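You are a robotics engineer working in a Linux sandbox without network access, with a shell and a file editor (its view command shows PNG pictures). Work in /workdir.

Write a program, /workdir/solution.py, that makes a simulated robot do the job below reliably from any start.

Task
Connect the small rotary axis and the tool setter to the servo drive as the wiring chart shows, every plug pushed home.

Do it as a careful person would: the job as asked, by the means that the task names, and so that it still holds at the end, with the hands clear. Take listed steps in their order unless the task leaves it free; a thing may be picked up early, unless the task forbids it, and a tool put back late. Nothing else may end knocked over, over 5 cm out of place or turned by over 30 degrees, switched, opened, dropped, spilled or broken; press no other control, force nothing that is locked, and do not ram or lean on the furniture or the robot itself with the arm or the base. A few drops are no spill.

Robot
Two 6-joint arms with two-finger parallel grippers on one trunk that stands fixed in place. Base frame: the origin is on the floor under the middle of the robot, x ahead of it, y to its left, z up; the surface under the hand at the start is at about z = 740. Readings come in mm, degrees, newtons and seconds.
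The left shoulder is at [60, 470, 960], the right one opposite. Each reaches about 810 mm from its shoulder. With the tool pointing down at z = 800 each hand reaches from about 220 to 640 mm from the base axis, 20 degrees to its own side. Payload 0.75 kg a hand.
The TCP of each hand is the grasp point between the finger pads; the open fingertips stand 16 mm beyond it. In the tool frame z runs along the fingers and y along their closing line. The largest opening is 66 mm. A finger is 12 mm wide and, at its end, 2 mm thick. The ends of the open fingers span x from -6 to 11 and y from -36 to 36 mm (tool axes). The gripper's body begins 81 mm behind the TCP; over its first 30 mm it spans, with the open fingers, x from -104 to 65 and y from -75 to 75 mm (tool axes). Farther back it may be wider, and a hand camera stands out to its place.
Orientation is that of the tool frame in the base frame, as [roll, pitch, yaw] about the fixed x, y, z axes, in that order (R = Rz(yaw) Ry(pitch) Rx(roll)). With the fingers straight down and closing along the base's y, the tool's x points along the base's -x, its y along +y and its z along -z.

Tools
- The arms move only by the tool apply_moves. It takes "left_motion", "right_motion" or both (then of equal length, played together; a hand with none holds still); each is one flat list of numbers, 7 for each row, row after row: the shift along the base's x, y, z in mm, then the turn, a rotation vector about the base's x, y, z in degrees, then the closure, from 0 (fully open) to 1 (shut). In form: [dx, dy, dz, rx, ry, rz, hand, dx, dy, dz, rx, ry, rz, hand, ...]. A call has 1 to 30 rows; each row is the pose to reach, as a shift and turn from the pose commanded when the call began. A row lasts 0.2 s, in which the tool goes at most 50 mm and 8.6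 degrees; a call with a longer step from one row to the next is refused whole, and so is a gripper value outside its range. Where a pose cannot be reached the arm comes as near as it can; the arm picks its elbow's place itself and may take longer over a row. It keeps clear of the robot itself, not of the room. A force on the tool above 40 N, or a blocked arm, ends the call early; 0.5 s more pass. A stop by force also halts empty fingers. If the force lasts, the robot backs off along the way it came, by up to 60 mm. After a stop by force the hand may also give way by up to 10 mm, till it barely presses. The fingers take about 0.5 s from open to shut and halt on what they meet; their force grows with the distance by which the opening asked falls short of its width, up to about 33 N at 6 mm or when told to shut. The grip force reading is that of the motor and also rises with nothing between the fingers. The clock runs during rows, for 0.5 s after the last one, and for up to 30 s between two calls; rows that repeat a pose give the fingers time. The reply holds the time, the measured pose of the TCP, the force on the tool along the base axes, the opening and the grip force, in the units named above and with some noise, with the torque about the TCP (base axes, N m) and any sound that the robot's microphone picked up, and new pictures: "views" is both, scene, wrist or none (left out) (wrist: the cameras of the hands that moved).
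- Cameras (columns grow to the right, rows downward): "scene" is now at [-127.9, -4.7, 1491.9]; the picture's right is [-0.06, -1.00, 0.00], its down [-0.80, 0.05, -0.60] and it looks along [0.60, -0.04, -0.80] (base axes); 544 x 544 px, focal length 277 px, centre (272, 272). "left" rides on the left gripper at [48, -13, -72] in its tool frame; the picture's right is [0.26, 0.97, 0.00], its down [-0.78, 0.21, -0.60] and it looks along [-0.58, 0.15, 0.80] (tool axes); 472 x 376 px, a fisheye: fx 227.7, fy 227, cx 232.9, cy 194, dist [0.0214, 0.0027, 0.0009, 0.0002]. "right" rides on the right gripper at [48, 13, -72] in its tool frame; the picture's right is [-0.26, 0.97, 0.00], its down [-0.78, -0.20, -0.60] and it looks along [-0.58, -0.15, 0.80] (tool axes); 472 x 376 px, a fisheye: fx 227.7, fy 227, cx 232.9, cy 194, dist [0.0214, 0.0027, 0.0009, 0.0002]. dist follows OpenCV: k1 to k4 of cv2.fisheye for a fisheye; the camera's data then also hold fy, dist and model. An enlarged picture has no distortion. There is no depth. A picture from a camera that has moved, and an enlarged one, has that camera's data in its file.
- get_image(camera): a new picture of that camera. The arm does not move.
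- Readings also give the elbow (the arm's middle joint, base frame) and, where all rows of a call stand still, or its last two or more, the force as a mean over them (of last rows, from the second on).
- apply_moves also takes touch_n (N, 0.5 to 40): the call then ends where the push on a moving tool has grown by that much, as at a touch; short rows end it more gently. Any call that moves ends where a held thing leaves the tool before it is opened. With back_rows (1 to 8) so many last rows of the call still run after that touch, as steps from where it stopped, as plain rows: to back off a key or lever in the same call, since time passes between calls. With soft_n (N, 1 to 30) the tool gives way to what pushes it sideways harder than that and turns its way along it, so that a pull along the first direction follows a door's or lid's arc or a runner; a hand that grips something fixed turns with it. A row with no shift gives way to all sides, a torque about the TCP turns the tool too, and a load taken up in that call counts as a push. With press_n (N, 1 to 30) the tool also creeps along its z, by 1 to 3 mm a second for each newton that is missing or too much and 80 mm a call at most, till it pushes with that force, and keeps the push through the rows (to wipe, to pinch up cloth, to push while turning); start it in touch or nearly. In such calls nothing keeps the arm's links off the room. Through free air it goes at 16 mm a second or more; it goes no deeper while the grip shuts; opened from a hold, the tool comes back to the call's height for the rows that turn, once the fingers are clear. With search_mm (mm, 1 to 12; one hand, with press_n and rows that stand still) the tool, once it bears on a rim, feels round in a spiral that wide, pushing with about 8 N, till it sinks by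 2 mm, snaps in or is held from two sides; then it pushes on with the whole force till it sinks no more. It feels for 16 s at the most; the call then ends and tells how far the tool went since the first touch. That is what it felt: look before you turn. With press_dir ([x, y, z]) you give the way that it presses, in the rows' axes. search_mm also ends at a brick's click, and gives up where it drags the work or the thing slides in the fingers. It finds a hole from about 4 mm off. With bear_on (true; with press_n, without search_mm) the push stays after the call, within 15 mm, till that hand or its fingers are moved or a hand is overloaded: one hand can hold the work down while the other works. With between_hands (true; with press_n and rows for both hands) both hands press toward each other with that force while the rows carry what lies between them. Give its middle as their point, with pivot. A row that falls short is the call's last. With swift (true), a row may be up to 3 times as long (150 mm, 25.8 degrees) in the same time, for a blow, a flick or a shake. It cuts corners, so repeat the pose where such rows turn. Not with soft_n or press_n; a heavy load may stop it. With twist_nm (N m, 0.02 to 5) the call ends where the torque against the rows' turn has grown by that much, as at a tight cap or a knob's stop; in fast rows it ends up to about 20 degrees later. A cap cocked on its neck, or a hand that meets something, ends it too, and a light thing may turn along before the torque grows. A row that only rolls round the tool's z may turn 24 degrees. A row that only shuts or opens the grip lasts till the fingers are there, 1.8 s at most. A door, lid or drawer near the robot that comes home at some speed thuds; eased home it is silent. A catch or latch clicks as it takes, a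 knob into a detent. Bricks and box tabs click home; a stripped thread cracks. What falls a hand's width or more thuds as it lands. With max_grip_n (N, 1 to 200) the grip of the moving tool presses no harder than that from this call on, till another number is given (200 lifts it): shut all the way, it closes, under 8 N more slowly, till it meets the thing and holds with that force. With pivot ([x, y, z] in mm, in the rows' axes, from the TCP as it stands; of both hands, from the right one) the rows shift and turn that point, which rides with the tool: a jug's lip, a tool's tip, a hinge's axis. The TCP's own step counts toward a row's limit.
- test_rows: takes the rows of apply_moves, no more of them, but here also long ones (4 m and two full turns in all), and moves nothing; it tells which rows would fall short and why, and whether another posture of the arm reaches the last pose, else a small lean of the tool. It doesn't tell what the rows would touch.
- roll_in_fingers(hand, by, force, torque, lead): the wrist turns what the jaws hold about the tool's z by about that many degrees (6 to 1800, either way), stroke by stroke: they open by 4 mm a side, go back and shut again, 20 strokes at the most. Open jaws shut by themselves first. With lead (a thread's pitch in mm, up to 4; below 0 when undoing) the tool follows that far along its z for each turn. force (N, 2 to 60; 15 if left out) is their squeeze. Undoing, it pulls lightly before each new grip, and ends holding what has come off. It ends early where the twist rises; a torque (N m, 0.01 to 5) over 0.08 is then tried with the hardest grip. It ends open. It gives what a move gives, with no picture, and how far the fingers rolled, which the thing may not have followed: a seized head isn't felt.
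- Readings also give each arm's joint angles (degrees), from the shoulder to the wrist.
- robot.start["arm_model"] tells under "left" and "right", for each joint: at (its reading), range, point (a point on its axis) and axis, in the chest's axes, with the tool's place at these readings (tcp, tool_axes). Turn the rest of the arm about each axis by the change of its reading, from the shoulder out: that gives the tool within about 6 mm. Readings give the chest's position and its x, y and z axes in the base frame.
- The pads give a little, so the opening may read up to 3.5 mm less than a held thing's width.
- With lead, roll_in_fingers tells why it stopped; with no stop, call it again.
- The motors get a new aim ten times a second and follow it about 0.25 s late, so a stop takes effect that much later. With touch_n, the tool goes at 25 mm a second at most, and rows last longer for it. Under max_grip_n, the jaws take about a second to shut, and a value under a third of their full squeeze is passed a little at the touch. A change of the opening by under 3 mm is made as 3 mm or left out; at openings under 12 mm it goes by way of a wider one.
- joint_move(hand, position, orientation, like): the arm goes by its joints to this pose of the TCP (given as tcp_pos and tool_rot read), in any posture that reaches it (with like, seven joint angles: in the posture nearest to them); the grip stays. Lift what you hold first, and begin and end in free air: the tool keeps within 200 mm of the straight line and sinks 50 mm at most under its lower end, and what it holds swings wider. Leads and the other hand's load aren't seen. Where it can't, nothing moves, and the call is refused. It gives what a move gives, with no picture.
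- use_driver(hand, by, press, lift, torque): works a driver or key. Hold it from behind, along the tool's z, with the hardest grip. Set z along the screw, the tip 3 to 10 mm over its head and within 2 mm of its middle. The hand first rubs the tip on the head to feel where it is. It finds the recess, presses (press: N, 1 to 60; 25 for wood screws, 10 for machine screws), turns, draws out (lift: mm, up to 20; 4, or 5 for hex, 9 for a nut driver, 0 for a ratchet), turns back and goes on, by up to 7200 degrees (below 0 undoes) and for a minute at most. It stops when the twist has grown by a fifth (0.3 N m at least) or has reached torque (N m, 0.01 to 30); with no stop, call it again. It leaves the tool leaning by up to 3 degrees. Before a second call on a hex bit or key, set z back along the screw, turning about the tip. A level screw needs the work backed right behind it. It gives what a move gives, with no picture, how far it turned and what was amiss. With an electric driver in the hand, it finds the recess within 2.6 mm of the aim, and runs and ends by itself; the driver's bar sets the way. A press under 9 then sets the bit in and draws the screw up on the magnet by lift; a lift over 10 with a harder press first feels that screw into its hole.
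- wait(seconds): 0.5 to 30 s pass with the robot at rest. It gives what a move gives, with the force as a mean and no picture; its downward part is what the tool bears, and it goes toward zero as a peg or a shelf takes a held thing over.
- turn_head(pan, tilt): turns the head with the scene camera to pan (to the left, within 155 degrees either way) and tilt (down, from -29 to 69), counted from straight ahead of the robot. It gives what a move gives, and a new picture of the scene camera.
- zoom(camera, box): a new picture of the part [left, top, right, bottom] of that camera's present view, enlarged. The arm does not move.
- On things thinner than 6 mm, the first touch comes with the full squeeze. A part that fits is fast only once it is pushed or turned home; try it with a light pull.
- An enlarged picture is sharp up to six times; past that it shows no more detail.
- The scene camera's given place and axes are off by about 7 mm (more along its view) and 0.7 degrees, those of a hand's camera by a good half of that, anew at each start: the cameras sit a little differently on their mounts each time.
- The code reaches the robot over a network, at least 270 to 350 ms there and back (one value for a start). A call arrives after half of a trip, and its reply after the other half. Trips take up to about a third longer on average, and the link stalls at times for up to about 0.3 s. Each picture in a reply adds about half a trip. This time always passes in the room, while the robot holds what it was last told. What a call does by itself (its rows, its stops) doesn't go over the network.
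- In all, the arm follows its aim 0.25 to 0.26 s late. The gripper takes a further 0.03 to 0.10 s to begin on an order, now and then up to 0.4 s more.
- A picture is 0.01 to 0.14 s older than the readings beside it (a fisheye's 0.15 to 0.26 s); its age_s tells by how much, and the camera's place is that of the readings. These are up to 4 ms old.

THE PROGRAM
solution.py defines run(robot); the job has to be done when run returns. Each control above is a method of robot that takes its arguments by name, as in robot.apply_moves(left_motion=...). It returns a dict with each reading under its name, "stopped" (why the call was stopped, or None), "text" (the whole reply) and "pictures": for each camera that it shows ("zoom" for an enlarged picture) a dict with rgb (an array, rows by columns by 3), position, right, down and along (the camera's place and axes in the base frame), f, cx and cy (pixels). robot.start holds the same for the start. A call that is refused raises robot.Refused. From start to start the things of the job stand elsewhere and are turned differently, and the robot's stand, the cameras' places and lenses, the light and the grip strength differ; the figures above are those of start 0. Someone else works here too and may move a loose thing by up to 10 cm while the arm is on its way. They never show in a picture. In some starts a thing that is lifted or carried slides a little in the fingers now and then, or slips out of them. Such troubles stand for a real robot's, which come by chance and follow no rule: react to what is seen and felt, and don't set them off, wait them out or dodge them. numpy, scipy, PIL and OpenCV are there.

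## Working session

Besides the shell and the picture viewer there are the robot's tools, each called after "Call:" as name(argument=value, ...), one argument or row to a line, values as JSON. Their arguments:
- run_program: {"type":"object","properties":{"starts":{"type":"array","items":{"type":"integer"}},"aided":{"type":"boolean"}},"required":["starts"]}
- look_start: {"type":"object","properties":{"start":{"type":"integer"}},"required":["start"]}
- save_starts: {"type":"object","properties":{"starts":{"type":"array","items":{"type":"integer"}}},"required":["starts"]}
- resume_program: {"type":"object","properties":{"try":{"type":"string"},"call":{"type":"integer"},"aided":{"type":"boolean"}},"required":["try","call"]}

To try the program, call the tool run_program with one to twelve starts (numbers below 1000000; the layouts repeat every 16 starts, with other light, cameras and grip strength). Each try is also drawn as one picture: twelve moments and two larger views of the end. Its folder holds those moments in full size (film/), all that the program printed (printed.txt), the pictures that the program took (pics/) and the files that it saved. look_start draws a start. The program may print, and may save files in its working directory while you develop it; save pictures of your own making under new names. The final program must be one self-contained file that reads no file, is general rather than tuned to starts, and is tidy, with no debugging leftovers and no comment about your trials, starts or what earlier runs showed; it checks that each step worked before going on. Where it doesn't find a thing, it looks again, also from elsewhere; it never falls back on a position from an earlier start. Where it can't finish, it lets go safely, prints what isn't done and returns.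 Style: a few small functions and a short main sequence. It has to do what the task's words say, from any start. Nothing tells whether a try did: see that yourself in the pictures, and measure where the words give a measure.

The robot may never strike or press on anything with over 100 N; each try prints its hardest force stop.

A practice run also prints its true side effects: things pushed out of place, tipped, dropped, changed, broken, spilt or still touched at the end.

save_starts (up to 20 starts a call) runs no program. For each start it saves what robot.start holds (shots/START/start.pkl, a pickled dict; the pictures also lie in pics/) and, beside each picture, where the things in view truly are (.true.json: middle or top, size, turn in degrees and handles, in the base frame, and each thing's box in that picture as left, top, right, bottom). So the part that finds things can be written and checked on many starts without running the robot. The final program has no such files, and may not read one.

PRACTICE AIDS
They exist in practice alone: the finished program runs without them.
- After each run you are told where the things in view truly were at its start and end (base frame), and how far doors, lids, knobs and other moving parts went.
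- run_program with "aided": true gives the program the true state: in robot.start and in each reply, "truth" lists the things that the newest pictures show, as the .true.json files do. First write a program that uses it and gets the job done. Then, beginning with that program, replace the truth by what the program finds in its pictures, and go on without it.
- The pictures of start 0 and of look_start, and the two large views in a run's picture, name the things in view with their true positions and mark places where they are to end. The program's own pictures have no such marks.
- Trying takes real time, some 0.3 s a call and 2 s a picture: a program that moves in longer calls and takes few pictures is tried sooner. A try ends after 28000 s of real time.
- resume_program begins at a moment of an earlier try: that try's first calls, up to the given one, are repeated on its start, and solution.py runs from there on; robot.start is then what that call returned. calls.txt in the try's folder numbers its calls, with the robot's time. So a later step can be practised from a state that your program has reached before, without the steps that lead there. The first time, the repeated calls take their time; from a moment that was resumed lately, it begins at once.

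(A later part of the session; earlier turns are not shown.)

```bash
cd /workdir; cat dev/build.sh; wc -l src/*; cat src/p1_base.py src/p2_fit.py
```

```text
#!/bin/bash
cd /workdir
if [ "$1" = final ]; then cat src/p*.py | grep -v '#DBG' > solution.py; else cat src/p*.py > solution.py; fi
python3 -c "import ast;ast.parse(open('solution.py').read())" && wc -l solution.py
  232 src/p1_base.py
  217 src/p2_fit.py
  245 src/p3_survey.py
  139 src/p4_plan.py
  391 src/p5_act.py
 1224 total
"""Wires the rotary axis and the tool setter to the servo drive as the wiring chart shows.

Lengths are in mm, angles in degrees and forces in N.
"""
from collections import namedtuple
from dataclasses import dataclass, replace
from itertools import product

import cv2
import numpy as np
from scipy.optimize import least_squares, linear_sum_assignment
from scipy.spatial.distance import cdist
from scipy.spatial.transform import Rotation
import pickle, traceback  #DBG
np.set_printoptions(precision=1, suppress=True, linewidth=200)  #DBG
LOG, KEPT, ZOOMS = [], [], [0]  #DBG
def log(*a): LOG.append(' '.join(f'{x:.2f}' if isinstance(x, (float, np.floating)) else str(x) for x in a))  #DBG
def keep(name, view, *a): KEPT.append((name, view.number, view.position, *[tuple(x) if isinstance(x, tuple) else x for x in a]))  #DBG

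TABLE_Z = 740
# A plug is measured along its axis from where the coloured body meets the metal collar.
BODY_RADIUS, BODY_END, BOOT_START, BOOT_END, COLLAR_END, PIN_END = 8.3, -23.2, -25.1, -36.8, 10.7, 22
CABLE_RADIUS = 2.5
SEATED = 11.7   # from the body of a plug that is home to the ring of its socket
RING_RADIUS, HOLE_RADIUS, SOCKET_PITCH, SOCKET_Z, BOX_TOP = 11.1, 4.8, 54, TABLE_Z + 46, TABLE_Z + 92
HUES = {'yellow': (36, 75, 0.44), 'green': (95, 150, 0.36), 'blue': (203, 245, 0.33), 'orange': (5, 36, 0.55)}   # from, to, least saturation
TINTS = {'yellow': (.5, .5, -1), 'green': (-.3, 1, -.7), 'blue': (0, -1, 1), 'orange': (1, -.6, -.4)}
AHEAD, LEFT, UP = np.eye(3)
FULL_OPENING, WRIST_TO_TCP, ARM_LINK = 66, 200, 303
BEAM_FRONT, BEAM_TOP = 183, 842   # the robot's own beam, with the room that the arms leave round it
MOST_TRIES, MOST_STEPS = 12, 40
TILT = 25   # how far the fingers lean back from upright, along a plug that they hold
PAD = np.array([3.3, 0, 8.5])   # where the fingers hold a plug, in tool axes
CLOSE_UP, WIDE = [133, 65, 333, 265], [103, 0, 363, 260]   # parts of a hand camera's picture

Part = namedtuple('Part', 'point axis')   # a plug, a socket or a stretch of cable; the axis points the way a plug goes in
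Loose = namedtuple('Loose', 'colour plug score')
Table = namedtuple('Table', 'plugs traces loops')


class Setback(Exception):
    """A step did not work."""


# ---------------------------------------------------------------- geometry

def unit(v):
    return v / np.linalg.norm(v, axis=-1, keepdims=True)


def length(v):
    return np.linalg.norm(v, axis=-1)


def across(v, axis):
    return v - np.multiply.outer(v @ axis, axis)


def level_axis(yaw):
    return np.array([np.cos(np.radians(yaw)), np.sin(np.radians(yaw)), 0])


def yaw_of(axis):
    return np.degrees(np.arctan2(axis[1], axis[0]))


def turn_between(a, b):
    """The smallest rotation that takes direction a to direction b."""
    normal = np.cross(a, b)
    return Rotation.from_rotvec(unit(normal + 1e-12) * np.arctan2(length(normal), a @ b)).as_matrix()


def turn_vector(matrix):
    return Rotation.from_matrix(matrix).as_rotvec(degrees=True)


def attitude(axis, tilt, roll=0):
    """Tool axes for fingers that point down, close across the axis, lean along it by tilt and round it by roll."""
    side = unit(np.cross(UP, axis))
    lean = Rotation.from_euler('XY', [roll, 180 - tilt], degrees=True).as_matrix()
    return np.column_stack([axis, side, np.cross(axis, side)]) @ lean


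# ---------------------------------------------------------------- cameras and hands

class View:
    """A picture with its camera, whose given place is corrected by a shift."""

    def __init__(self, picture, shift=0):
        self.rgb, self.focal = picture['rgb'], picture['f']
        self.position = np.array(picture['position']) + shift
        self.centre = np.array([picture['cx'], picture['cy']])
        self.axes = Rotation.from_matrix([picture['right'], picture['down'], picture['along']]).as_matrix()
        self.number = ZOOMS[0]  #DBG

    def project(self, points):
        local = (points - self.position) @ self.axes.T
        return self.centre + self.focal * local[..., :2] / local[..., 2:]

    def scale(self, point):
        """Pixels to the mm at this point."""
        return self.focal / ((point - self.position) @ self.axes[2])

    def at_scale(self, pixel, scale):
        return self.position + ((pixel - self.centre) @ self.axes[:2] + self.focal * self.axes[2]) / scale

    def at_height(self, pixel, z):
        ray = self.at_scale(pixel, 1) - self.position
        return self.position + ray * (z - self.position[2]) / ray[..., 2:]


class Link:
    """Talks to the robot and keeps its newest readings."""

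    def __init__(self, robot):
        self.robot, self.reading, self.clicked = robot, robot.start, False

    def listen(self, reply):
        self.clicked |= any(sound in reply['text'] for sound in ('snap', 'click'))
        return reply

    def zoom(self, camera, box, shift=0):
        ZOOMS[0] += 1  #DBG
        return View(self.listen(self.robot.zoom(camera=camera, box=box))['pictures']['zoom'], shift)

    def move(self, moves, step=30, **options):
        """Shifts the commanded pose of each hand along a line and turns it by a rotation vector."""
        count = max(max(length(shift) / step, length(turn) / 7) for shift, turn in moves.values())
        for hand, (shift, turn) in moves.items():
            rows = np.linspace(0, [*shift, *turn, 0], int(min(count, 29)) + 2)[1:]
            rows[:, 6] = 1 - hand.opening / FULL_OPENING
            options[hand.name + '_motion'] = rows.ravel().tolist()
        self.reading = self.listen(self.robot.apply_moves(**options))
        text = self.reading['text'].split('\n')  #DBG
        for hand, (shift, turn) in moves.items(): log('   ', hand.name[0], text[0], 'by', np.array(shift, float), np.array(turn, float), 'p', hand.position, 'F', hand.force, 'gap', hand.gap, hand.read('gripper_force'), *[l[:90] for l in text if not l.startswith(('t:', 'left', 'right', 'chest', 'head', 'stops so'))])  #DBG


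class Head:
    def __init__(self, link):
        self.link, self.whole = link, None
        self.plugs = []   # the loose plugs as they last lay

    def turn(self, pan):
        self.whole = View(self.link.robot.turn_head(pan=pan, tilt=50)['pictures']['scene'])

    def look(self, point, radius):
        """An enlarged picture of what lies round this point."""
        half = radius * self.whole.scale(point)
        middle = np.clip(self.whole.project(point), half, len(self.whole.rgb) - half)
        return self.link.zoom('scene', [round(v) for v in (*middle - half, *middle + half)])


class Hand:
    """An arm with its gripper and camera. Its offset brings its readings into line with the scene camera."""

    def __init__(self, link, name):
        self.link, self.name, self.side = link, name, 1 if name == 'left' else -1
        self.shoulder = np.add(link.robot.start['chest position'], link.robot.start['arm_model'][name]['point'][1])
        self.opening, self.offset, self.camera_shift = FULL_OPENING, np.zeros(3), np.zeros(3)
        self.held = None   # the plug between the fingers, in tool axes
        self.failed = []   # the poses of grasps that did not work

    position = property(lambda self: self.read('tcp_pos') + self.offset)
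    axes = property(lambda self: Rotation.from_euler('xyz', self.read('tool_rot'), degrees=True).as_matrix())
    force = property(lambda self: np.array(self.read('ft_force')))
    gap = property(lambda self: self.read('finger_gap'))

    def read(self, name):
        return self.link.reading[f'{self.name}_{name}']

    def move(self, shift, turn=(0, 0, 0), **options):
        self.link.move({self: (shift, turn)}, **options)

    def way_to(self, position, axes):
        return position - self.position, turn_vector(axes @ self.axes.T)

    def go(self, position, axes, **options):
        """Moves by as much as the measured pose is off this one."""
        self.move(*self.way_to(position, axes), **options)

    def open_to(self, opening):
        self.opening = opening
        self.move((0, 0, 0))

    def lead_for(self, force):
        """How far the command must lie beyond a level push: the arm gives far more round its first joint than along itself."""
        arm = across(self.position - self.shoulder, UP)
        outward = force @ unit(arm)
        return outward * (0.4 * unit(arm) + 0.3 * UP) + 2 * (length(arm) / 650) ** 2 * (force - outward * unit(arm))

    def relax(self):
        """Takes back the level push that the command still holds."""
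        for _ in range(3):
            if length(self.force[:2]) > 8:
                self.move(0.6 * self.lead_for(across(self.force, UP)))

    def park(self):
        """Goes up and aside, out of the scene camera's way."""
        place, robot = self.shoulder + [220, 0, 100], self.link.robot
        if length(place - self.position) > 60:
            self.go(place, attitude(AHEAD, 0), step=40)
        if length(place - self.position) > 60:
            log('JOINT_MOVE', self.name)  #DBG
            self.link.reading = robot.joint_move(hand=self.name, position=place.tolist(), orientation=[180, 0, 180],
                                                 like=robot.start[self.name + '_joint angles'])

    def look(self, box):
        return self.link.zoom(self.name, box, self.offset + self.axes @ self.camera_shift)

    def relative(self, part):
        return Part((part.point - self.position) @ self.axes, part.axis @ self.axes)

    def absolute(self, part):
        return Part(self.position + self.axes @ part.point, self.axes @ part.axis)


@dataclass(eq=False)
class Socket:
    point: np.ndarray
    axis: np.ndarray
    hand: Hand
    colour: str
    filled: bool = False   # a plug may stand in it
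    home: bool = False
    buried: bool = False   # its plug lies under another lead
    tries: int = 0

    @property
    def seat(self):
        return Part(self.point - SEATED * self.axis, self.axis)


# ---------------------------------------------------------------- fitting plugs and socket rings to a picture

def sample(image, pixels):
    pixels = pixels.astype('f4')
    return cv2.remap(image, pixels[..., 0], pixels[..., 1], cv2.INTER_LINEAR, borderMode=cv2.BORDER_REPLICATE)


def smooth(view):
    return cv2.GaussianBlur(view.rgb.astype('f4'), (0, 0), 0.8)


def colour_mask(view, colour):
    hue, saturation, value = cv2.split(cv2.cvtColor(smooth(view), cv2.COLOR_RGB2HSV))
    low, high, least = HUES[colour]
    bleached, clipped = np.interp(value, (225, 252), (0, 1)), np.interp(value, (250, 254), (0, 1))
    in_hue = (hue > low + 8 * clipped * (colour == 'yellow')) & (hue < high + 12 * clipped)   # clipping turns orange toward yellow
    return (in_hue & (saturation > least * (1 - bleached / 2)) & (saturation * value > 14)).astype('u1')


def paint(image, pixels, value):
    cv2.fillConvexPoly(image, cv2.convexHull(np.round(pixels).astype('i4')), value)


def arc(view, part, along, radius, start=0, end=350, count=36):
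    """Points round the part's axis; the angle counts from the side that faces the camera."""
    facing = unit(across(view.position - part.point, part.axis))
    angles = np.radians(np.linspace(start, end, count))[:, None]
    return part.point + along * part.axis + radius * (np.cos(angles) * facing + np.sin(angles) * np.cross(part.axis, facing))


def tube(view, part, *ends):
    return np.vstack([arc(view, part, along, radius) for along, radius in ends])


def flank(view, part, rear, front, side, count):
    """One edge of the silhouette of a cone, whose ends are given as (along, radius)."""
    eye = view.position - part.point
    radius_at_eye = rear[1] + (front[1] - rear[1]) * (eye @ part.axis - rear[0]) / (front[0] - rear[0])
    angle = side * np.degrees(np.arccos(np.clip(radius_at_eye / length(across(eye, part.axis)), -1, 1)))
    return np.linspace(*(arc(view, part, *end, angle, angle, 1)[0] for end in (rear, front)), count)


def plug_outline(view, plug):
    curves = [arc(view, plug, 0, BODY_RADIUS, -65, 65, 30)]
    for side in (1, -1):
        curves += [curve[::-side] for curve in (
            flank(view, plug, (BODY_END + 1, BODY_RADIUS), (-1, BODY_RADIUS), side, 24),
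            flank(view, plug, (BOOT_END + 0.5, 3.4), (BOOT_END + 6, 4.1), side, 10),
            arc(view, plug, BODY_END, BODY_RADIUS, side * 115, side * 85, 10))]
    return curves


def plug_creases(view, plug):
    return [arc(view, plug, BODY_END, BODY_RADIUS, -60, 60, 24), arc(view, plug, BOOT_START, 6.35, -70, 70, 16),
            arc(view, plug, BOOT_END, 3.3, -80, 80, 12)]


def ring_outline(view, ring):
    return [arc(view, ring, 0, RING_RADIUS, 0, 355, 72), arc(view, ring, 0, HOLE_RADIUS, 350, 0)]


def plug_stencil(view, plug):
    """Where the lead's colour should (+) and should not (-) be, as convex patches painted in turn."""
    return [(tube(view, plug, (BOOT_END + 2, BODY_RADIUS + 3), (COLLAR_END, BODY_RADIUS + 3)), -0.8),
            (tube(view, plug, (BODY_END, BODY_RADIUS), (0, BODY_RADIUS)), 1),
            (tube(view, plug, (BOOT_START, 4.9), (BOOT_END, 3.3)), 2)]


def ring_stencil(view, ring):
    return [(arc(view, ring, 0, radius), value) for radius, value in ((RING_RADIUS + 3, -1), (RING_RADIUS, 1), (HOLE_RADIUS, -3))]


def match(view, mask, stencil, part, within):
    """The best score (1 at most) of the stencil, slid across the line of sight, and the part there."""
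    middle, scale = view.project(part.point), view.scale(part.point)
    half, reach = int(45 * 1.5), int(within * 1.5)
    template = np.zeros((2 * half + 1,) * 2, 'f4')
    for patch, value in stencil(view, part):
        paint(template, (view.project(patch) - middle) * 1.5 / scale + half, value)
    grid = np.mgrid[-half - reach:half + reach + 1, -half - reach:half + reach + 1].T * scale / 1.5 + middle
    scores = cv2.matchTemplate(sample(mask.astype('f4') * 2 - 1, grid), template, cv2.TM_CCORR) / abs(template).sum()
    _, score, _, (column, row) = cv2.minMaxLoc(scores)
    return score, Part(view.at_scale(grid[half + row, half + column], scale), part.axis)


def best_match(view, mask, stencil, parts, within):
    return max((match(view, mask, stencil, part, within) for part in parts), key=lambda found: found[0])


def nearer_and_farther(view, part, factors):
    return [Part(view.position + factor * (part.point - view.position), part.axis) for factor in factors]


def nudged(part, change):
    side = unit(np.cross(UP, part.axis))
    return Part(part.point + change[:3], unit(part.axis + np.radians(change[3:]) @ [side, np.cross(part.axis, side)]))


def nearest_edges(image, curve, reach, signed):
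    """For each pixel of a curve: the normal, the nearest strong edge along it, and that edge's weight."""
    tangents = unit(np.gradient(curve, axis=0))
    normals, steps = tangents[:, ::-1] * [1, -1], np.arange(-reach - 1, reach + 1.1, 0.5)
    lines = curve[:, None] + normals[:, None] * steps[:, None]
    profiles = np.mean([sample(image, lines + k * tangents[:, None]) for k in (-2, 0, 2)], axis=0)
    slopes, steps = profiles[:, :-2] - profiles[:, 2:], steps[1:-1]
    slopes = slopes if signed else abs(slopes)
    best = np.clip((slopes * np.exp(-0.5 * (steps / reach) ** 2)).argmax(1), 1, len(steps) - 2)
    before, peak, after = (slopes[np.arange(len(curve)), best + k] for k in (-1, 0, 1))
    offsets = steps[best] + 0.25 * np.clip((after - before) / np.maximum(2 * peak - before - after, 1e-6), -2, 2)
    inside = ((curve > 2) & (curve < len(image) - 3)).all(1)
    return normals, curve + normals * offsets[:, None], np.clip(peak / 3, 0, 1) * inside


def fit_edges(view, part, layers, reaches, hidden=None, prior=0.05):
    """Moves the part till its curves lie on the picture's edges; also gives the share of them that then do."""
    def curves(change):
        return [(view.project(curve), image, signed) for model, image, signed in layers for curve in model(view, nudged(part, change))]

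    def misses(change):
        return ((np.vstack([curve for curve, _, _ in curves(change)]) - edges) * normals).sum(1)

    change = np.zeros(5)
    for reach in reaches:
        found = [nearest_edges(image, curve, reach, signed) for curve, image, signed in curves(change)]
        normals, edges, weights = map(np.concatenate, zip(*found))
        if hidden is not None:
            weights = weights * (sample(hidden, edges[None])[0] == 0)
        change = least_squares(lambda c: np.append(weights * misses(c), prior * c), change, loss='cauchy', f_scale=reach / 4, max_nfev=8).x
    return nudged(part, change), np.mean((abs(misses(change)) < 0.7) & (weights > 0.5))


def fit_plug(view, colour, guess, within):
    """The plug near the guess in a close picture, or None."""
    guesses = nearer_and_farther(view, guess, (0.87, 0.94, 1, 1.07, 1.15))
    score, matched = best_match(view, colour_mask(view, colour), plug_stencil, guesses, within)
    tint = smooth(view) @ np.array(TINTS[colour], 'f4')
    floor = np.float32(np.percentile(tint, 25) - 10)   # keeps a lead of the opposite colour from giving edges
    layers = (plug_outline, np.maximum(tint, floor), True), (plug_creases, smooth(view).max(2), False)
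    best, found = 0.42, None
    for start, reaches, stiffness in ((matched, (8, 5), 1), (matched, (16, 10, 6, 4), 0.05), (guess, (6, 4), 1)):
        plug, _ = fit_edges(view, start, layers[:1], reaches, prior=np.array([0.05] * 4 + [stiffness]))
        plug, share = fit_edges(view, plug, layers, (4, 2, 2))
        if share > best and (abs(plug.point - guess.point) < [within + 15, within + 15, 22]).all() and plug.axis @ guess.axis > 0.8:
            best, found = share, plug
    plug, share = (found, best) if found else (plug, share); log('  fit_plug', f'#{view.number}', colour, plug.point, np.degrees(np.arctan2(plug.axis[1], plug.axis[0])), np.degrees(np.arcsin(plug.axis[2])), 'score', score, 'share', share, '' if found else 'NONE'); keep('plug', view, colour, guess, within, plug, share)  #DBG
    return found if score > 0.3 else None


def plug_cover(view, plug):
    cover = np.zeros(view.rgb.shape[:2], 'u1')
    paint(cover, view.project(tube(view, plug, (BODY_END, BODY_RADIUS + 0.7), (COLLAR_END, BODY_RADIUS + 0.7))), 1)
    paint(cover, view.project(tube(view, plug, (0, 5.2), (PIN_END, 5.2))), 1)
    return cover


def covered(view, plug):
    """Whether another lead lies over the plug."""
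    back = np.array([arc(view, plug, along, BODY_RADIUS, -60, 60) for along in np.arange(BODY_END + 1, 0)])
    hue, saturation, value = cv2.split(cv2.cvtColor(sample(smooth(view), view.project(back)), cv2.COLOR_RGB2HSV))
    return np.mean((abs(hue - np.median(hue)) > 20) & (saturation > 0.35) & (saturation * value > 25)) > 0.08


def fit_ring(view, guess, hidden, in_plane):
    """The ring of a socket in a close picture, or None. With in_plane it is sought only nearby, in the plane of the guess."""
    grey = smooth(view).min(2)
    guesses, within = ([guess], 5) if in_plane else (nearer_and_farther(view, guess, (0.85, 0.92, 1, 1.08, 1.17)), 22)
    score, ring = max((best_match(view, np.where(hidden, 0.5, grey > level), ring_stencil, guesses, within) for level in (45, 70, 105)),
                      key=lambda found: found[0])
    if in_plane:
        ring, = nearer_and_farther(view, ring, [(guess.point - view.position) @ guess.axis / ((ring.point - view.position) @ guess.axis)])
    prior = np.array([10, 0.05, 0.05, 10, 10]) if in_plane else 0.05
    ring, share = fit_edges(view, ring, [(ring_outline, grey, True)], (6, 3, 2, 2), hidden, prior)
    log('  fit_ring', f'#{view.number}', ring.point, np.degrees(ring.axis[1:]), 'score', score, 'share', share); keep('ring', view, guess, within, ring, share)  #DBG
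    return ring if share > (0.35 if in_plane else 0.55) and ring.axis @ guess.axis > np.cos(np.radians(10)) else None


def find_rings(view):
    """The middle (in pixels) and the scale of every bright ring that shows whole."""
    grey, rings = smooth(view).min(2), []
    for level in (50, 70, 100, 130):
        outlines, tree = cv2.findContours((grey > level).astype('u1'), cv2.RETR_CCOMP, cv2.CHAIN_APPROX_NONE)
        for hole, parent in zip(outlines, tree[0][:, 3] if outlines else []):
            if parent >= 0 and len(hole) > 11:
                middle, sizes, _ = cv2.fitEllipse(outlines[parent])
                area = np.pi / 4 * np.prod(sizes)
                if abs(cv2.contourArea(outlines[parent]) / area - 1) < 0.04 and 0.12 < cv2.contourArea(hole) / area < 0.35 \
                        and all(length(middle - other) > 5 for other, _ in rings):
                    rings.append((np.array(middle), max(sizes) / (2 * RING_RADIUS)))
    return rings


def find_fingertips(view, hand):
    """How far the hand's camera truly is from its given place (tool axes), from the corners of the open fingers."""
    grey, pixels = smooth(view).max(2), np.indices(view.rgb.shape[:2]).T
    tips, corners = hand.position + [[8, side * hand.gap / 2, 16] for side in (-1, 1)] @ hand.axes.T, []
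    for tip, side in zip(tips, (-1, 1)):
        near = length(pixels - view.project(tip)) < 18 * view.scale(tip)
        dark = near & (grey < np.percentile(grey[near], [3, 75]).mean())
        _, labels = cv2.connectedComponents(cv2.morphologyEx(dark.astype('u1'), cv2.MORPH_OPEN, np.ones((3, 3), 'u1')))
        finger = pixels[labels == np.bincount(labels[labels > 0], minlength=1).argmax()]
        outward = view.project(tip) - view.project(tip + hand.axes @ [-4, 2 * side, -3])
        corners.append(finger[(finger @ outward).argmax()])
    fit = least_squares(lambda shift: (view.project(tips - hand.axes @ shift) - corners).ravel(), np.zeros(3))
    log('  fingertips', hand.name, fit.x, abs(fit.fun).max()); keep('cal', view, hand.position, hand.axes, hand.gap, corners)  #DBG
    return fit.x if abs(fit.fun).max() < 6 and length(fit.x) < 25 else None


def distance_to_ring(view, plug):
    """How far ahead of a plug's body the ring lies that it stands in."""
    grey, hidden = smooth(view).min(2), plug_cover(view, plug)

    def contrast(along):
        inner, outer = (view.project(arc(view, plug, along, RING_RADIUS + margin, count=72))[None] for margin in (-0.6, 0.6))
        return (np.clip(sample(grey, inner) - sample(grey, outer), -40, 40) * (sample(hidden, inner) == 0)).sum()
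    return max(np.arange(8, PIN_END, 0.25), key=contrast)
```

```bash
cd /workdir; cat src/p3_survey.py src/p4_plan.py
```

```text
# ---------------------------------------------------------------- sockets, chart and loose plugs

def rows_of_sockets(points):
    """Sorts points into rows with the sockets' spacing, from left to right."""
    points = [p for p in sorted(points, key=lambda p: -p[1]) if any(abs(length(p - q) - SOCKET_PITCH) < 5 for q in points)]
    breaks = [k for k in range(1, len(points)) if length(points[k] - points[k - 1]) > SOCKET_PITCH + 5]
    return np.split(np.array(points), breaks)


def find_panels(head):
    """The drive's four sockets and the axis's three, as the scene camera sees them."""
    points = []
    for y in (-300, -150, 0, 150, 300):
        view = head.look(np.array([510, y, SOCKET_Z]), 190)
        for pixel, scale in find_rings(view):
            point = view.at_height(pixel, SOCKET_Z)
            if abs(scale / view.scale(point) - 1) < 0.15 and all(length(point - other) > 10 for other in points):
                points.append(point)
    rows = rows_of_sockets(points)
    if sorted(map(len, rows)) != [3, 4]:
        raise Setback('the sockets were not all found')
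    return rows


def face_on(view, image, middle, right, up, width, height, scale):
    """What a flat patch round this point looks like from straight ahead, with so many pixels to the mm."""
    downs, rights = np.mgrid[-height / 2:height / 2:1 / scale, -width / 2:width / 2:1 / scale]
    return sample(image, view.project(middle + rights[..., None] * right - downs[..., None] * up))


def word_shape(patch, last_of_two=False):
    """Light lettering on a dark patch, cropped and scaled so that the dot product of two of them tells their likeness."""
    ink = patch > (np.percentile(patch, 20) + np.percentile(patch, 98)) / 2
    columns = np.flatnonzero(ink.any(0))
    if last_of_two:
        columns = columns[np.diff(columns).argmax() + 1:]
    patch, ink = (image[:, columns[0]:columns[-1] + 1] for image in (patch, ink))
    lines = np.flatnonzero(ink.mean(1) > 0.1)
    shape = cv2.resize(patch[lines[0]:lines[-1] + 1], (48, 12), interpolation=cv2.INTER_AREA).ravel()
    return unit(shape - shape.mean())


def read_panel(view, row):
    """The sockets of one row as a hand's camera sees them, and the word printed above each."""
    grey = smooth(view).min(2)
    rings = [fit_edges(view, Part(view.at_scale(*ring), AHEAD), [(ring_outline, grey, True)], (4, 2, 2)) for ring in find_rings(view)]
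    for points in rows_of_sockets([ring.point for ring, share in rings if share > 0.5]):
        if len(points) == len(row) and length(points.mean(0) - row.mean(0)) < 70:
            right = unit(points[-1] - points[0])
            up = unit(np.cross(right, np.median([ring.axis for ring, share in rings if share > 0.5], axis=0)))
            patches = [face_on(view, grey, point + 25.5 * up, right, up, 53, 19, 4) for point in points]
            PATCHES.extend(patches)  #DBG
            return points, [word_shape(patch) for patch in patches]
    raise Setback('a hand camera did not find its row of sockets')
PATCHES = []  #DBG


def read_chart(view, middle):
    """For each lead's colour, the last word of the label at either end of its line."""
    def flat(image):
        return face_on(view, image, middle, -LEFT, UP, 660, 300, 2)

    grey = flat(smooth(view).max(2))
    paper = cv2.morphologyEx(grey, cv2.MORPH_CLOSE, np.ones((101, 101), 'u1'))
    labels = []
    for outline in cv2.findContours((grey < 0.5 * paper).astype('u1'), cv2.RETR_EXTERNAL, cv2.CHAIN_APPROX_NONE)[0]:
        centre, (width, height), angle = cv2.minAreaRect(outline)
        width, height, angle = (height, width, angle - 90) if angle > 45 else (width, height, angle)
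        if 170 < width < 380 and 40 < height < 90 and cv2.contourArea(outline) > 0.85 * width * height:
            level = cv2.warpAffine(grey, cv2.getRotationMatrix2D(centre, angle, 1), grey.shape[::-1])
            patch = cv2.getRectSubPix(level, (int(width) - 16, int(height) - 14), centre)
            PATCHES.append(patch)  #DBG
            labels.append((*np.round(centre).astype(int), word_shape(patch, last_of_two=True)))
    labels.sort(key=lambda label: label[0])
    masks, chart = {colour: flat(colour_mask(view, colour)) for colour in TINTS}, {}
    columns = [sorted(column, key=lambda label: label[1]) for column in (labels[:4], labels[4:])]
    for (x0, y0, first), (x1, y1, second) in zip(*columns):
        line = np.s_[(y0 + y1) // 2 - 30:(y0 + y1) // 2 + 40, x0:x1]
        chart[max(TINTS, key=lambda colour: masks[colour][line].sum())] = first, second
    if len(labels) != 8 or len(chart) != 4:
        raise Setback('the chart could not be read')
    return chart


def lead_for_each_socket(chart, socket_words):
    colours, chart_words = zip(*((colour, word) for colour, words in chart.items() for word in words))
    likeness = np.array(socket_words) @ np.array(chart_words).T
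    sockets, words = linear_sum_assignment(likeness, maximize=True)
    log('likeness', likeness[sockets, words] * 100, np.sort(likeness, 1)[:, -2] * 100)  #DBG
    if likeness[sockets, words].min() < 0.4:
        raise Setback('the labels of the sockets were not found on the chart')
    return [colours[k] for k in words]


def calibrate_camera(hand):
    for tilt in (70, 80, 60):
        hand.go(hand.shoulder + [340, -120 * hand.side, 90], attitude(AHEAD, tilt))
        shift = find_fingertips(hand.look(WIDE), hand)
        if shift is not None:
            hand.camera_shift += shift
            return
    raise Setback(f'the {hand.name} camera did not find its fingertips')


def visit_panel(hand, row, aside):
    """Looks at a row of sockets from close by, sets the hand's offset by it and gives the sockets' words."""
    for height in (135, 90):
        hand.go(row.mean(0) + [-52, aside, height], attitude(AHEAD, 42))
    view = hand.look(WIDE)
    keep('panel', view, row)  #DBG
    hand.move(50 * UP)
    points, words = read_panel(view, row)
    hand.offset += row.mean(0) - points.mean(0)
    log('offset', hand.name, hand.offset, row)  #DBG
    return words


def survey(head, hands, aside):
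    """The sockets from left to right, each with the hand that serves it and the colour that the chart gives it."""
    for hand in hands:
        hand.park()
    head.turn(aside / 4)
    rows = find_panels(head)
    chart_middle = np.vstack(rows).mean(0) + [200, 0, 130]
    chart, words = read_chart(head.look(chart_middle, 330), chart_middle), []
    for hand, row in zip(hands, rows):
        calibrate_camera(hand)
        words += visit_panel(hand, row, aside)
        hand.park()
    colours = iter(lead_for_each_socket(chart, words))
    return [Socket(point, unit(np.cross(row[0] - row[-1], UP)), hand, next(colours)) for hand, row in zip(hands, rows) for point in row]


def table_mask(view, colour, sockets):
    """Where the colour shows on the table before the devices, whose glossy fronts mirror it."""
    mask = colour_mask(view, colour)
    points = view.at_height(np.argwhere(mask)[:, ::-1], TABLE_Z + 12)
    low, high = [BEAM_FRONT, sockets[-1].point[1] - 200], sockets[0].point[:2] + [60, 330]
    mask[mask > 0] = (clearance(points, sockets) > 0) & ((low < points[:, :2]) & (points[:, :2] < high)).all(1)
    return mask


def trace_lead(views, colour, sockets):
    """The points of a 2 mm grid over the table that this lead covers."""
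    points = [view.at_height(np.argwhere(table_mask(view, colour, sockets))[:, ::-1], TABLE_Z + CABLE_RADIUS) for view in views]
    points = np.unique(np.round(np.vstack(points) / 2), axis=0) * 2
    return points[clearance(points, sockets) > 0]


def cable_near(trace, guess, within):
    """The stretch of cable nearest to the guess, or None."""
    gaps = length(trace - guess.point)
    points = trace[length(trace - trace[gaps.argmin()]) < 12] if (gaps < within).any() else []
    if len(points) < 15:
        return None
    middle, axis = points.mean(0), np.linalg.eigh(np.cov(points.T))[1][:, -1]
    return Part(middle + (guess.point - middle) @ axis * axis, np.copysign(1, axis @ guess.axis) * axis)


def follow_cable(trace, plug):
    """Stretches of a plug's cable, one after the other; where it is hidden, it is taken to run straight on."""
    stretch = Part(plug.point + (BOOT_END + 7) * plug.axis, plug.axis)
    for _ in range(18):
        guess = Part(stretch.point - 14 * stretch.axis, stretch.axis)
        seen = cable_near(trace, guess, 10)
        stretch = seen or guess
        if seen:
            yield seen


def lies_under(trace, other):
    """Whether another lead cuts this one's trace in pieces."""
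    def grid(points):
        image = np.zeros((500, 1000), 'u1')
        image[tuple((points[:, :2] / 2 + [0, 500]).astype(int).T)] = 1
        return image

    own = grid(trace)
    alone, joined = (cv2.connectedComponents(image)[1][own > 0] for image in (own, own | cv2.dilate(grid(other), None)))
    large = np.bincount(alone)[alone] > 20
    return len(set(joined[large])) < len(set(alone[large]))


def thick_spots(view, mask):
    """Places on the table where the mask is about as thick as a plug."""
    thickness = cv2.distanceTransform(cv2.morphologyEx(mask, cv2.MORPH_CLOSE, np.ones((5, 5), 'u1')), cv2.DIST_L2, 5)
    for _ in range(20):
        _, radius, _, pixel = cv2.minMaxLoc(thickness)
        point = view.at_height(np.array(pixel), TABLE_Z + BODY_RADIUS)
        scale = abs(view.scale(point))
        cv2.circle(thickness, pixel, int(2 * radius + 8 * scale), 0, -1)
        if 4 < radius / scale < 13:
            yield point


def find_plugs(view, colour, sockets, earlier):
    """What looks like a plug of this colour on the table, with cables across it or not. Where one lay earlier, less of it need show."""
    mask, grey = table_mask(view, colour, sockets), smooth(view).min(2)
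    any_lead = np.max([colour_mask(view, other) for other in HUES], axis=0)
    mask |= any_lead & cv2.morphologyEx(mask, cv2.MORPH_CLOSE, cv2.getStructuringElement(cv2.MORPH_ELLIPSE, (19, 19)))
    places = [(point, np.arange(0, 360, 6), False) for point in thick_spots(view, mask)]
    places += [(middle_of(old.plug), yaw_of(old.plug.axis) + np.arange(-12, 13, 6), True) for old in earlier if old.colour == colour]
    for point, yaws, known in places:
        pixel = view.project(point)
        if 0 < 32 * view.scale(point) < min(*pixel, len(mask) - max(pixel)):
            guesses = [Part(point - BODY_END / 2 * level_axis(yaw), level_axis(yaw)) for yaw in yaws]
            score, plug = best_match(view, mask, plug_stencil, guesses, 8)
            collar = sample(grey, view.project(tube(view, plug, (4, 5), (8, 5)))[None])
            score += 0.1 if known else -0.25 * (np.percentile(collar, 80) < np.median(grey))
            yield Loose(colour, Part(view.at_height(view.project(plug.point), point[2]), plug.axis), score)


def middle_of(plug):
    return plug.point + BODY_END / 2 * plug.axis


def read_table(views, sockets, earlier):
    """The best seen of the plugs that are missing, the points that each lead covers, and the loops of finished leads with a fixed end."""
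    found = [loose for view in views for colour in HUES for loose in find_plugs(view, colour, sockets, earlier) if loose.score > 0.55]
    missing, plugs = [socket.colour for socket in sockets if not socket.filled], []
    for loose in sorted(found, key=lambda loose: -loose.score):
        gaps = [length(middle_of(loose.plug) - middle_of(other.plug)) - (28 if other.colour == loose.colour else 12) for other in plugs]
        if loose.colour in missing and min(gaps, default=1) > 0:
            missing.remove(loose.colour)
            plugs.append(loose)
            log('  loose', loose.colour, loose.plug.point, round(yaw_of(loose.plug.axis)), loose.score)  #DBG
    traces, colours = {colour: trace_lead(views, colour, sockets) for colour in HUES}, [socket.colour for socket in sockets]
    loops = [np.vstack([socket.point, traces[socket.colour][length(traces[socket.colour] - socket.point) < 190]])
             for socket in sockets if socket.filled and colours.count(socket.colour) == 1]
    return Table(plugs, traces, [cv2.convexHull(loop[:, :2].astype('f4')) for loop in loops])


def look_over_sockets(views, sockets):
    """Notes which sockets have a plug of their colour standing in them, and doubts those whose plug stands out."""
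    for socket in sockets:
        view = min(views, key=lambda view: length(view.project(socket.point) - len(view.rgb) / 2))
        score, plug = match(view, colour_mask(view, socket.colour), plug_stencil, socket.seat, 7)
        out = (socket.seat.point - view.at_height(view.project(plug.point), SOCKET_Z)) @ socket.axis
        socket.filled |= score > 0.6
        socket.home &= score > 0.6 and out < 3
        SCORES.append((score * 100, out * (score > 0.6)))  #DBG
    log('  sockets', *np.array(SCORES[-7:]).T)  #DBG
SCORES = []  #DBG


# ---------------------------------------------------------------- choosing grasps

@dataclass
class Grasp:
    hand: Hand
    along: float
    tilt: float
    roll: float
    radius: float = BODY_RADIUS   # of what it takes

    @property
    def opening(self):
        return np.interp(self.radius, (CABLE_RADIUS, BODY_RADIUS), (20, 29))

    def pose(self, part):
        """Where the open hand takes the part; on the table the lower finger of a rolled hand stops it short."""
        axes, short = attitude(part.axis, self.tilt, self.roll), BODY_RADIUS - self.radius
        if on_table(part.point):
            short += (self.opening / 2 + 2) * np.tan(np.radians(abs(self.roll)))
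        return part.point + self.along * part.axis - axes @ (PAD + [0, 0, short]), axes


def on_table(point):
    return point[2] < TABLE_Z + 30


def gripper_points(opening):
    """Points on the outside of the fingers, their rail and the two camera housings, in tool axes."""
    points = [(x, side * (opening / 2 + np.interp(z, (-30, 16), (21, 2))), z) for z in np.linspace(-55, 16, 9)
              for x in np.linspace(np.interp(z, (-55, 16), (-28, -2)), np.interp(z, (-55, 16), (28, 8)), 3) for side in (-1, 1)]
    points += product((-35, -10, 15), np.linspace(-75, 75, 11), (-72, -95))
    points += product((35, 50, 65), (-33, 0, 33), (-60, -95))
    points += product((-108, -60), (-21, 21), (-100, -140))
    return np.array(points)


def clearance(points, sockets, own=None):
    """How far points are from the row of devices and from the plugs that stand in them, but for that of one socket."""
    last = sockets[-1]
    depth = (points - last.point) @ unit(np.cross(sockets[0].point - last.point, UP))
    distances = [-depth, points[..., 2] - BOX_TOP - np.clip(depth, 0, 30), last.point[1] - 45 - points[..., 1]]
    nearest = np.max(distances, axis=0)
    for socket in sockets:
        if socket.filled and socket is not own:
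            along = np.clip((points - socket.point) @ socket.axis, -50, 0)
            nearest = np.minimum(nearest, length(points - socket.point - np.multiply.outer(along, socket.axis)) - BODY_RADIUS)
    return nearest


def arm_strain(hand, position, axes):
    """How near a pose takes the arm to the end of its reach, or the wrist to the end of its turn."""
    arm = position - hand.offset - WRIST_TO_TCP * axes[:, 2] - hand.shoulder
    forearm = arm / 2 - unit(across(UP, unit(arm))) * np.sqrt(max(ARM_LINK ** 2 - arm @ arm / 4, 0))
    bend = np.cross(forearm, axes[:, 2]) @ axes
    roughly = yaw_of(-axes[:, 0]) - yaw_of(arm)
    last_joint = roughly + (180 - np.degrees(np.arctan2(bend[0], bend[1])) - roughly) % 360 - 180
    return np.interp(length(arm), (500, 560, 580, 900), (0, 1, 5, 200)) + max(abs(last_joint) - 160, abs(yaw_of(-axes[:, 0])) - 145, 0)


def strain(grasp, part, sockets, own=None):
    """How awkward a grasp is: for the arm, by lack of room for the gripper, and by being like one that failed."""
    hand, (position, axes), outline = grasp.hand, grasp.pose(part), gripper_points(grasp.opening)
    points = position + outline @ axes.T
    crowding = 1 + 0.08 * length(outline - PAD) - clearance(points, sockets, own)
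    in_beam = ([BEAM_FRONT, BEAM_TOP] - (points - hand.offset)[:, ::2]).min(1)
    failures = sum(length(position - there) < 20 and abs(axes - turned).max() < 0.15 for there, turned in hand.failed)
    return arm_strain(hand, position, axes) + max(crowding.max(), in_beam.max(), 0) + 3 * failures


def clutter(grasp, part, colour, table):
    """How much of other leads lies where the fingers come down and shut."""
    offsets = np.vstack([table.traces[other] for other in HUES if other != colour]) - part.point - grasp.along * part.axis
    sideways = abs(offsets @ np.cross(UP, part.axis)) - grasp.opening / 2
    return min(0.4 * ((abs(offsets @ part.axis) < 7) & (sideways > -4) & (sideways < 2)).sum(), 6)


def fenced(point, table):
    """How far to the right a point must go to be out of a loop, or 0: a plug that is lifted from in there winds its cable round it."""
    x, y, _ = point + 15 * LEFT
    return max((y - loop[..., 1].min() + 25 for loop in table.loops if cv2.pointPolygonTest(loop, (x, y), True) > 3), default=0)


def plan_insertion(socket, sockets, tilt):
    """The least strain, and the roll for it, of pushing a plug home that is held at this tilt."""
    return min((strain(Grasp(socket.hand, -9, tilt, roll), socket.seat, sockets, socket) + 0.045 * abs(roll), roll) for roll in range(-50, 51, 5))


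def plan_grasp(loose, socket, sockets, table):
    """The cost of the cheapest grasp that serves both to pick the plug up and to push it home, and that grasp."""
    options = []
    for tilt in (TILT, 13, 19, 30):
        insertion, _ = plan_insertion(socket, sockets, tilt)
        for along, roll in product((-9, -13, -5), range(-18, 19, 6)):
            grasp = Grasp(socket.hand, along, tilt, roll)
            plainness = 0.08 * abs(roll) + 0.1 * abs(along + 9) + 0.04 * abs(tilt - TILT)
            options.append((strain(grasp, loose.plug, sockets) + clutter(grasp, loose.plug, loose.colour, table) + plainness + insertion / 3, grasp))
    cost, grasp = min(options, key=lambda option: option[0])
    return cost + 8 * bool(fenced(middle_of(loose.plug), table)), grasp


def plan_pinch(loose, sockets, table, hands):
    """The cheapest grasp, by either hand, on the cable of a plug, and the stretch of cable that it takes.

    Fingers that are rolled far shut over a cable that lies flat; only just behind the plug does it stand off the table.
    """
    options, way = [], -50 * AHEAD - fenced(middle_of(loose.plug), table) * LEFT
    for stretch in follow_cable(table.traces[loose.colour], loose.plug):
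        distance = length(stretch.point - loose.plug.point)
        remoteness, flatness = distance / 30 + fenced(stretch.point + 10 * LEFT, table), np.interp(distance, (48, 68), (0, 1))
        for hand, facing, tilt, roll in product(hands, (1, -1), (0, 15, 30), range(-30, 31, 6)):
            grasp, cable = Grasp(hand, 0, tilt, roll, CABLE_RADIUS), Part(stretch.point, facing * stretch.axis)
            cost = remoteness + 0.12 * abs(roll) + 0.6 * flatness * max(abs(roll) - 15, 0) + 0.02 * tilt
            cost += strain(grasp, cable, sockets) + strain(grasp, Part(cable.point + way, cable.axis), sockets) / 2
            options.append((cost + clutter(grasp, cable, loose.colour, table), grasp, cable))
    if not options:
        raise Setback(f'the {loose.colour} cable was not found')
    log('  pinch cost', min(o[0] for o in options))  #DBG
    return min(options, key=lambda option: option[0])[1:]


def plan_tow(loose, hand, pinch, cable, sockets, table):
    """The shift and turn of the pinched cable that draw its plug to where this hand can easily take it."""
    plug, options = loose.plug, []
    inside, takes = fenced(middle_of(plug), table), [Grasp(hand, -9, *lean) for lean in ((TILT, 0), (13, -18), (13, 18))]
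    fixed = np.vstack([sockets[0].point, *(table.traces[colour] for colour in {s.colour for s in sockets if s.filled} - {loose.colour})])
    for ahead, left, yaw in product(range(-150, 101, 25), range(-160, 161, 32), (0, -25, 25, -50, 50)):
        way, turn = np.array([ahead, left, 0]), turn_between(AHEAD, level_axis(yaw))
        place, goal = (Part(cable.point + way + turn @ (part.point - cable.point), turn @ part.axis) for part in (plug, cable))
        cost = abs(length(way) - 60) / 50 + abs(yaw) / 30 + max(way @ plug.axis + 20, 0) / 40 + strain(pinch, goal, sockets)
        cost += np.interp(sockets[0].point[0] - place.point[0], (0, 100, 210, 310), (15, 0, 0, 10))
        cost += sum(max(55 - length(middle_of(place) - middle_of(other.plug)), 0) / 8 for other in table.plugs if other is not loose)
        cost += fenced(place.point, table) + bool(inside) * max(place.point[1] - plug.point[1] + inside, 0) / 3
        cost += min(0.1 * (cdist(fixed, np.linspace(cable.point, goal.point, 9)).min(1) < 20).sum(), 10)
        cost += min(strain(take, place, sockets) + 0.08 * abs(take.roll) for take in takes) + clutter(takes[0], place, loose.colour, table) / 4
        options.append((cost, way, yaw * UP))
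    log('  tow cost', min(o[0] for o in options), 'inside', inside)  #DBG
    return min(options, key=lambda option: option[0])[1:]
```

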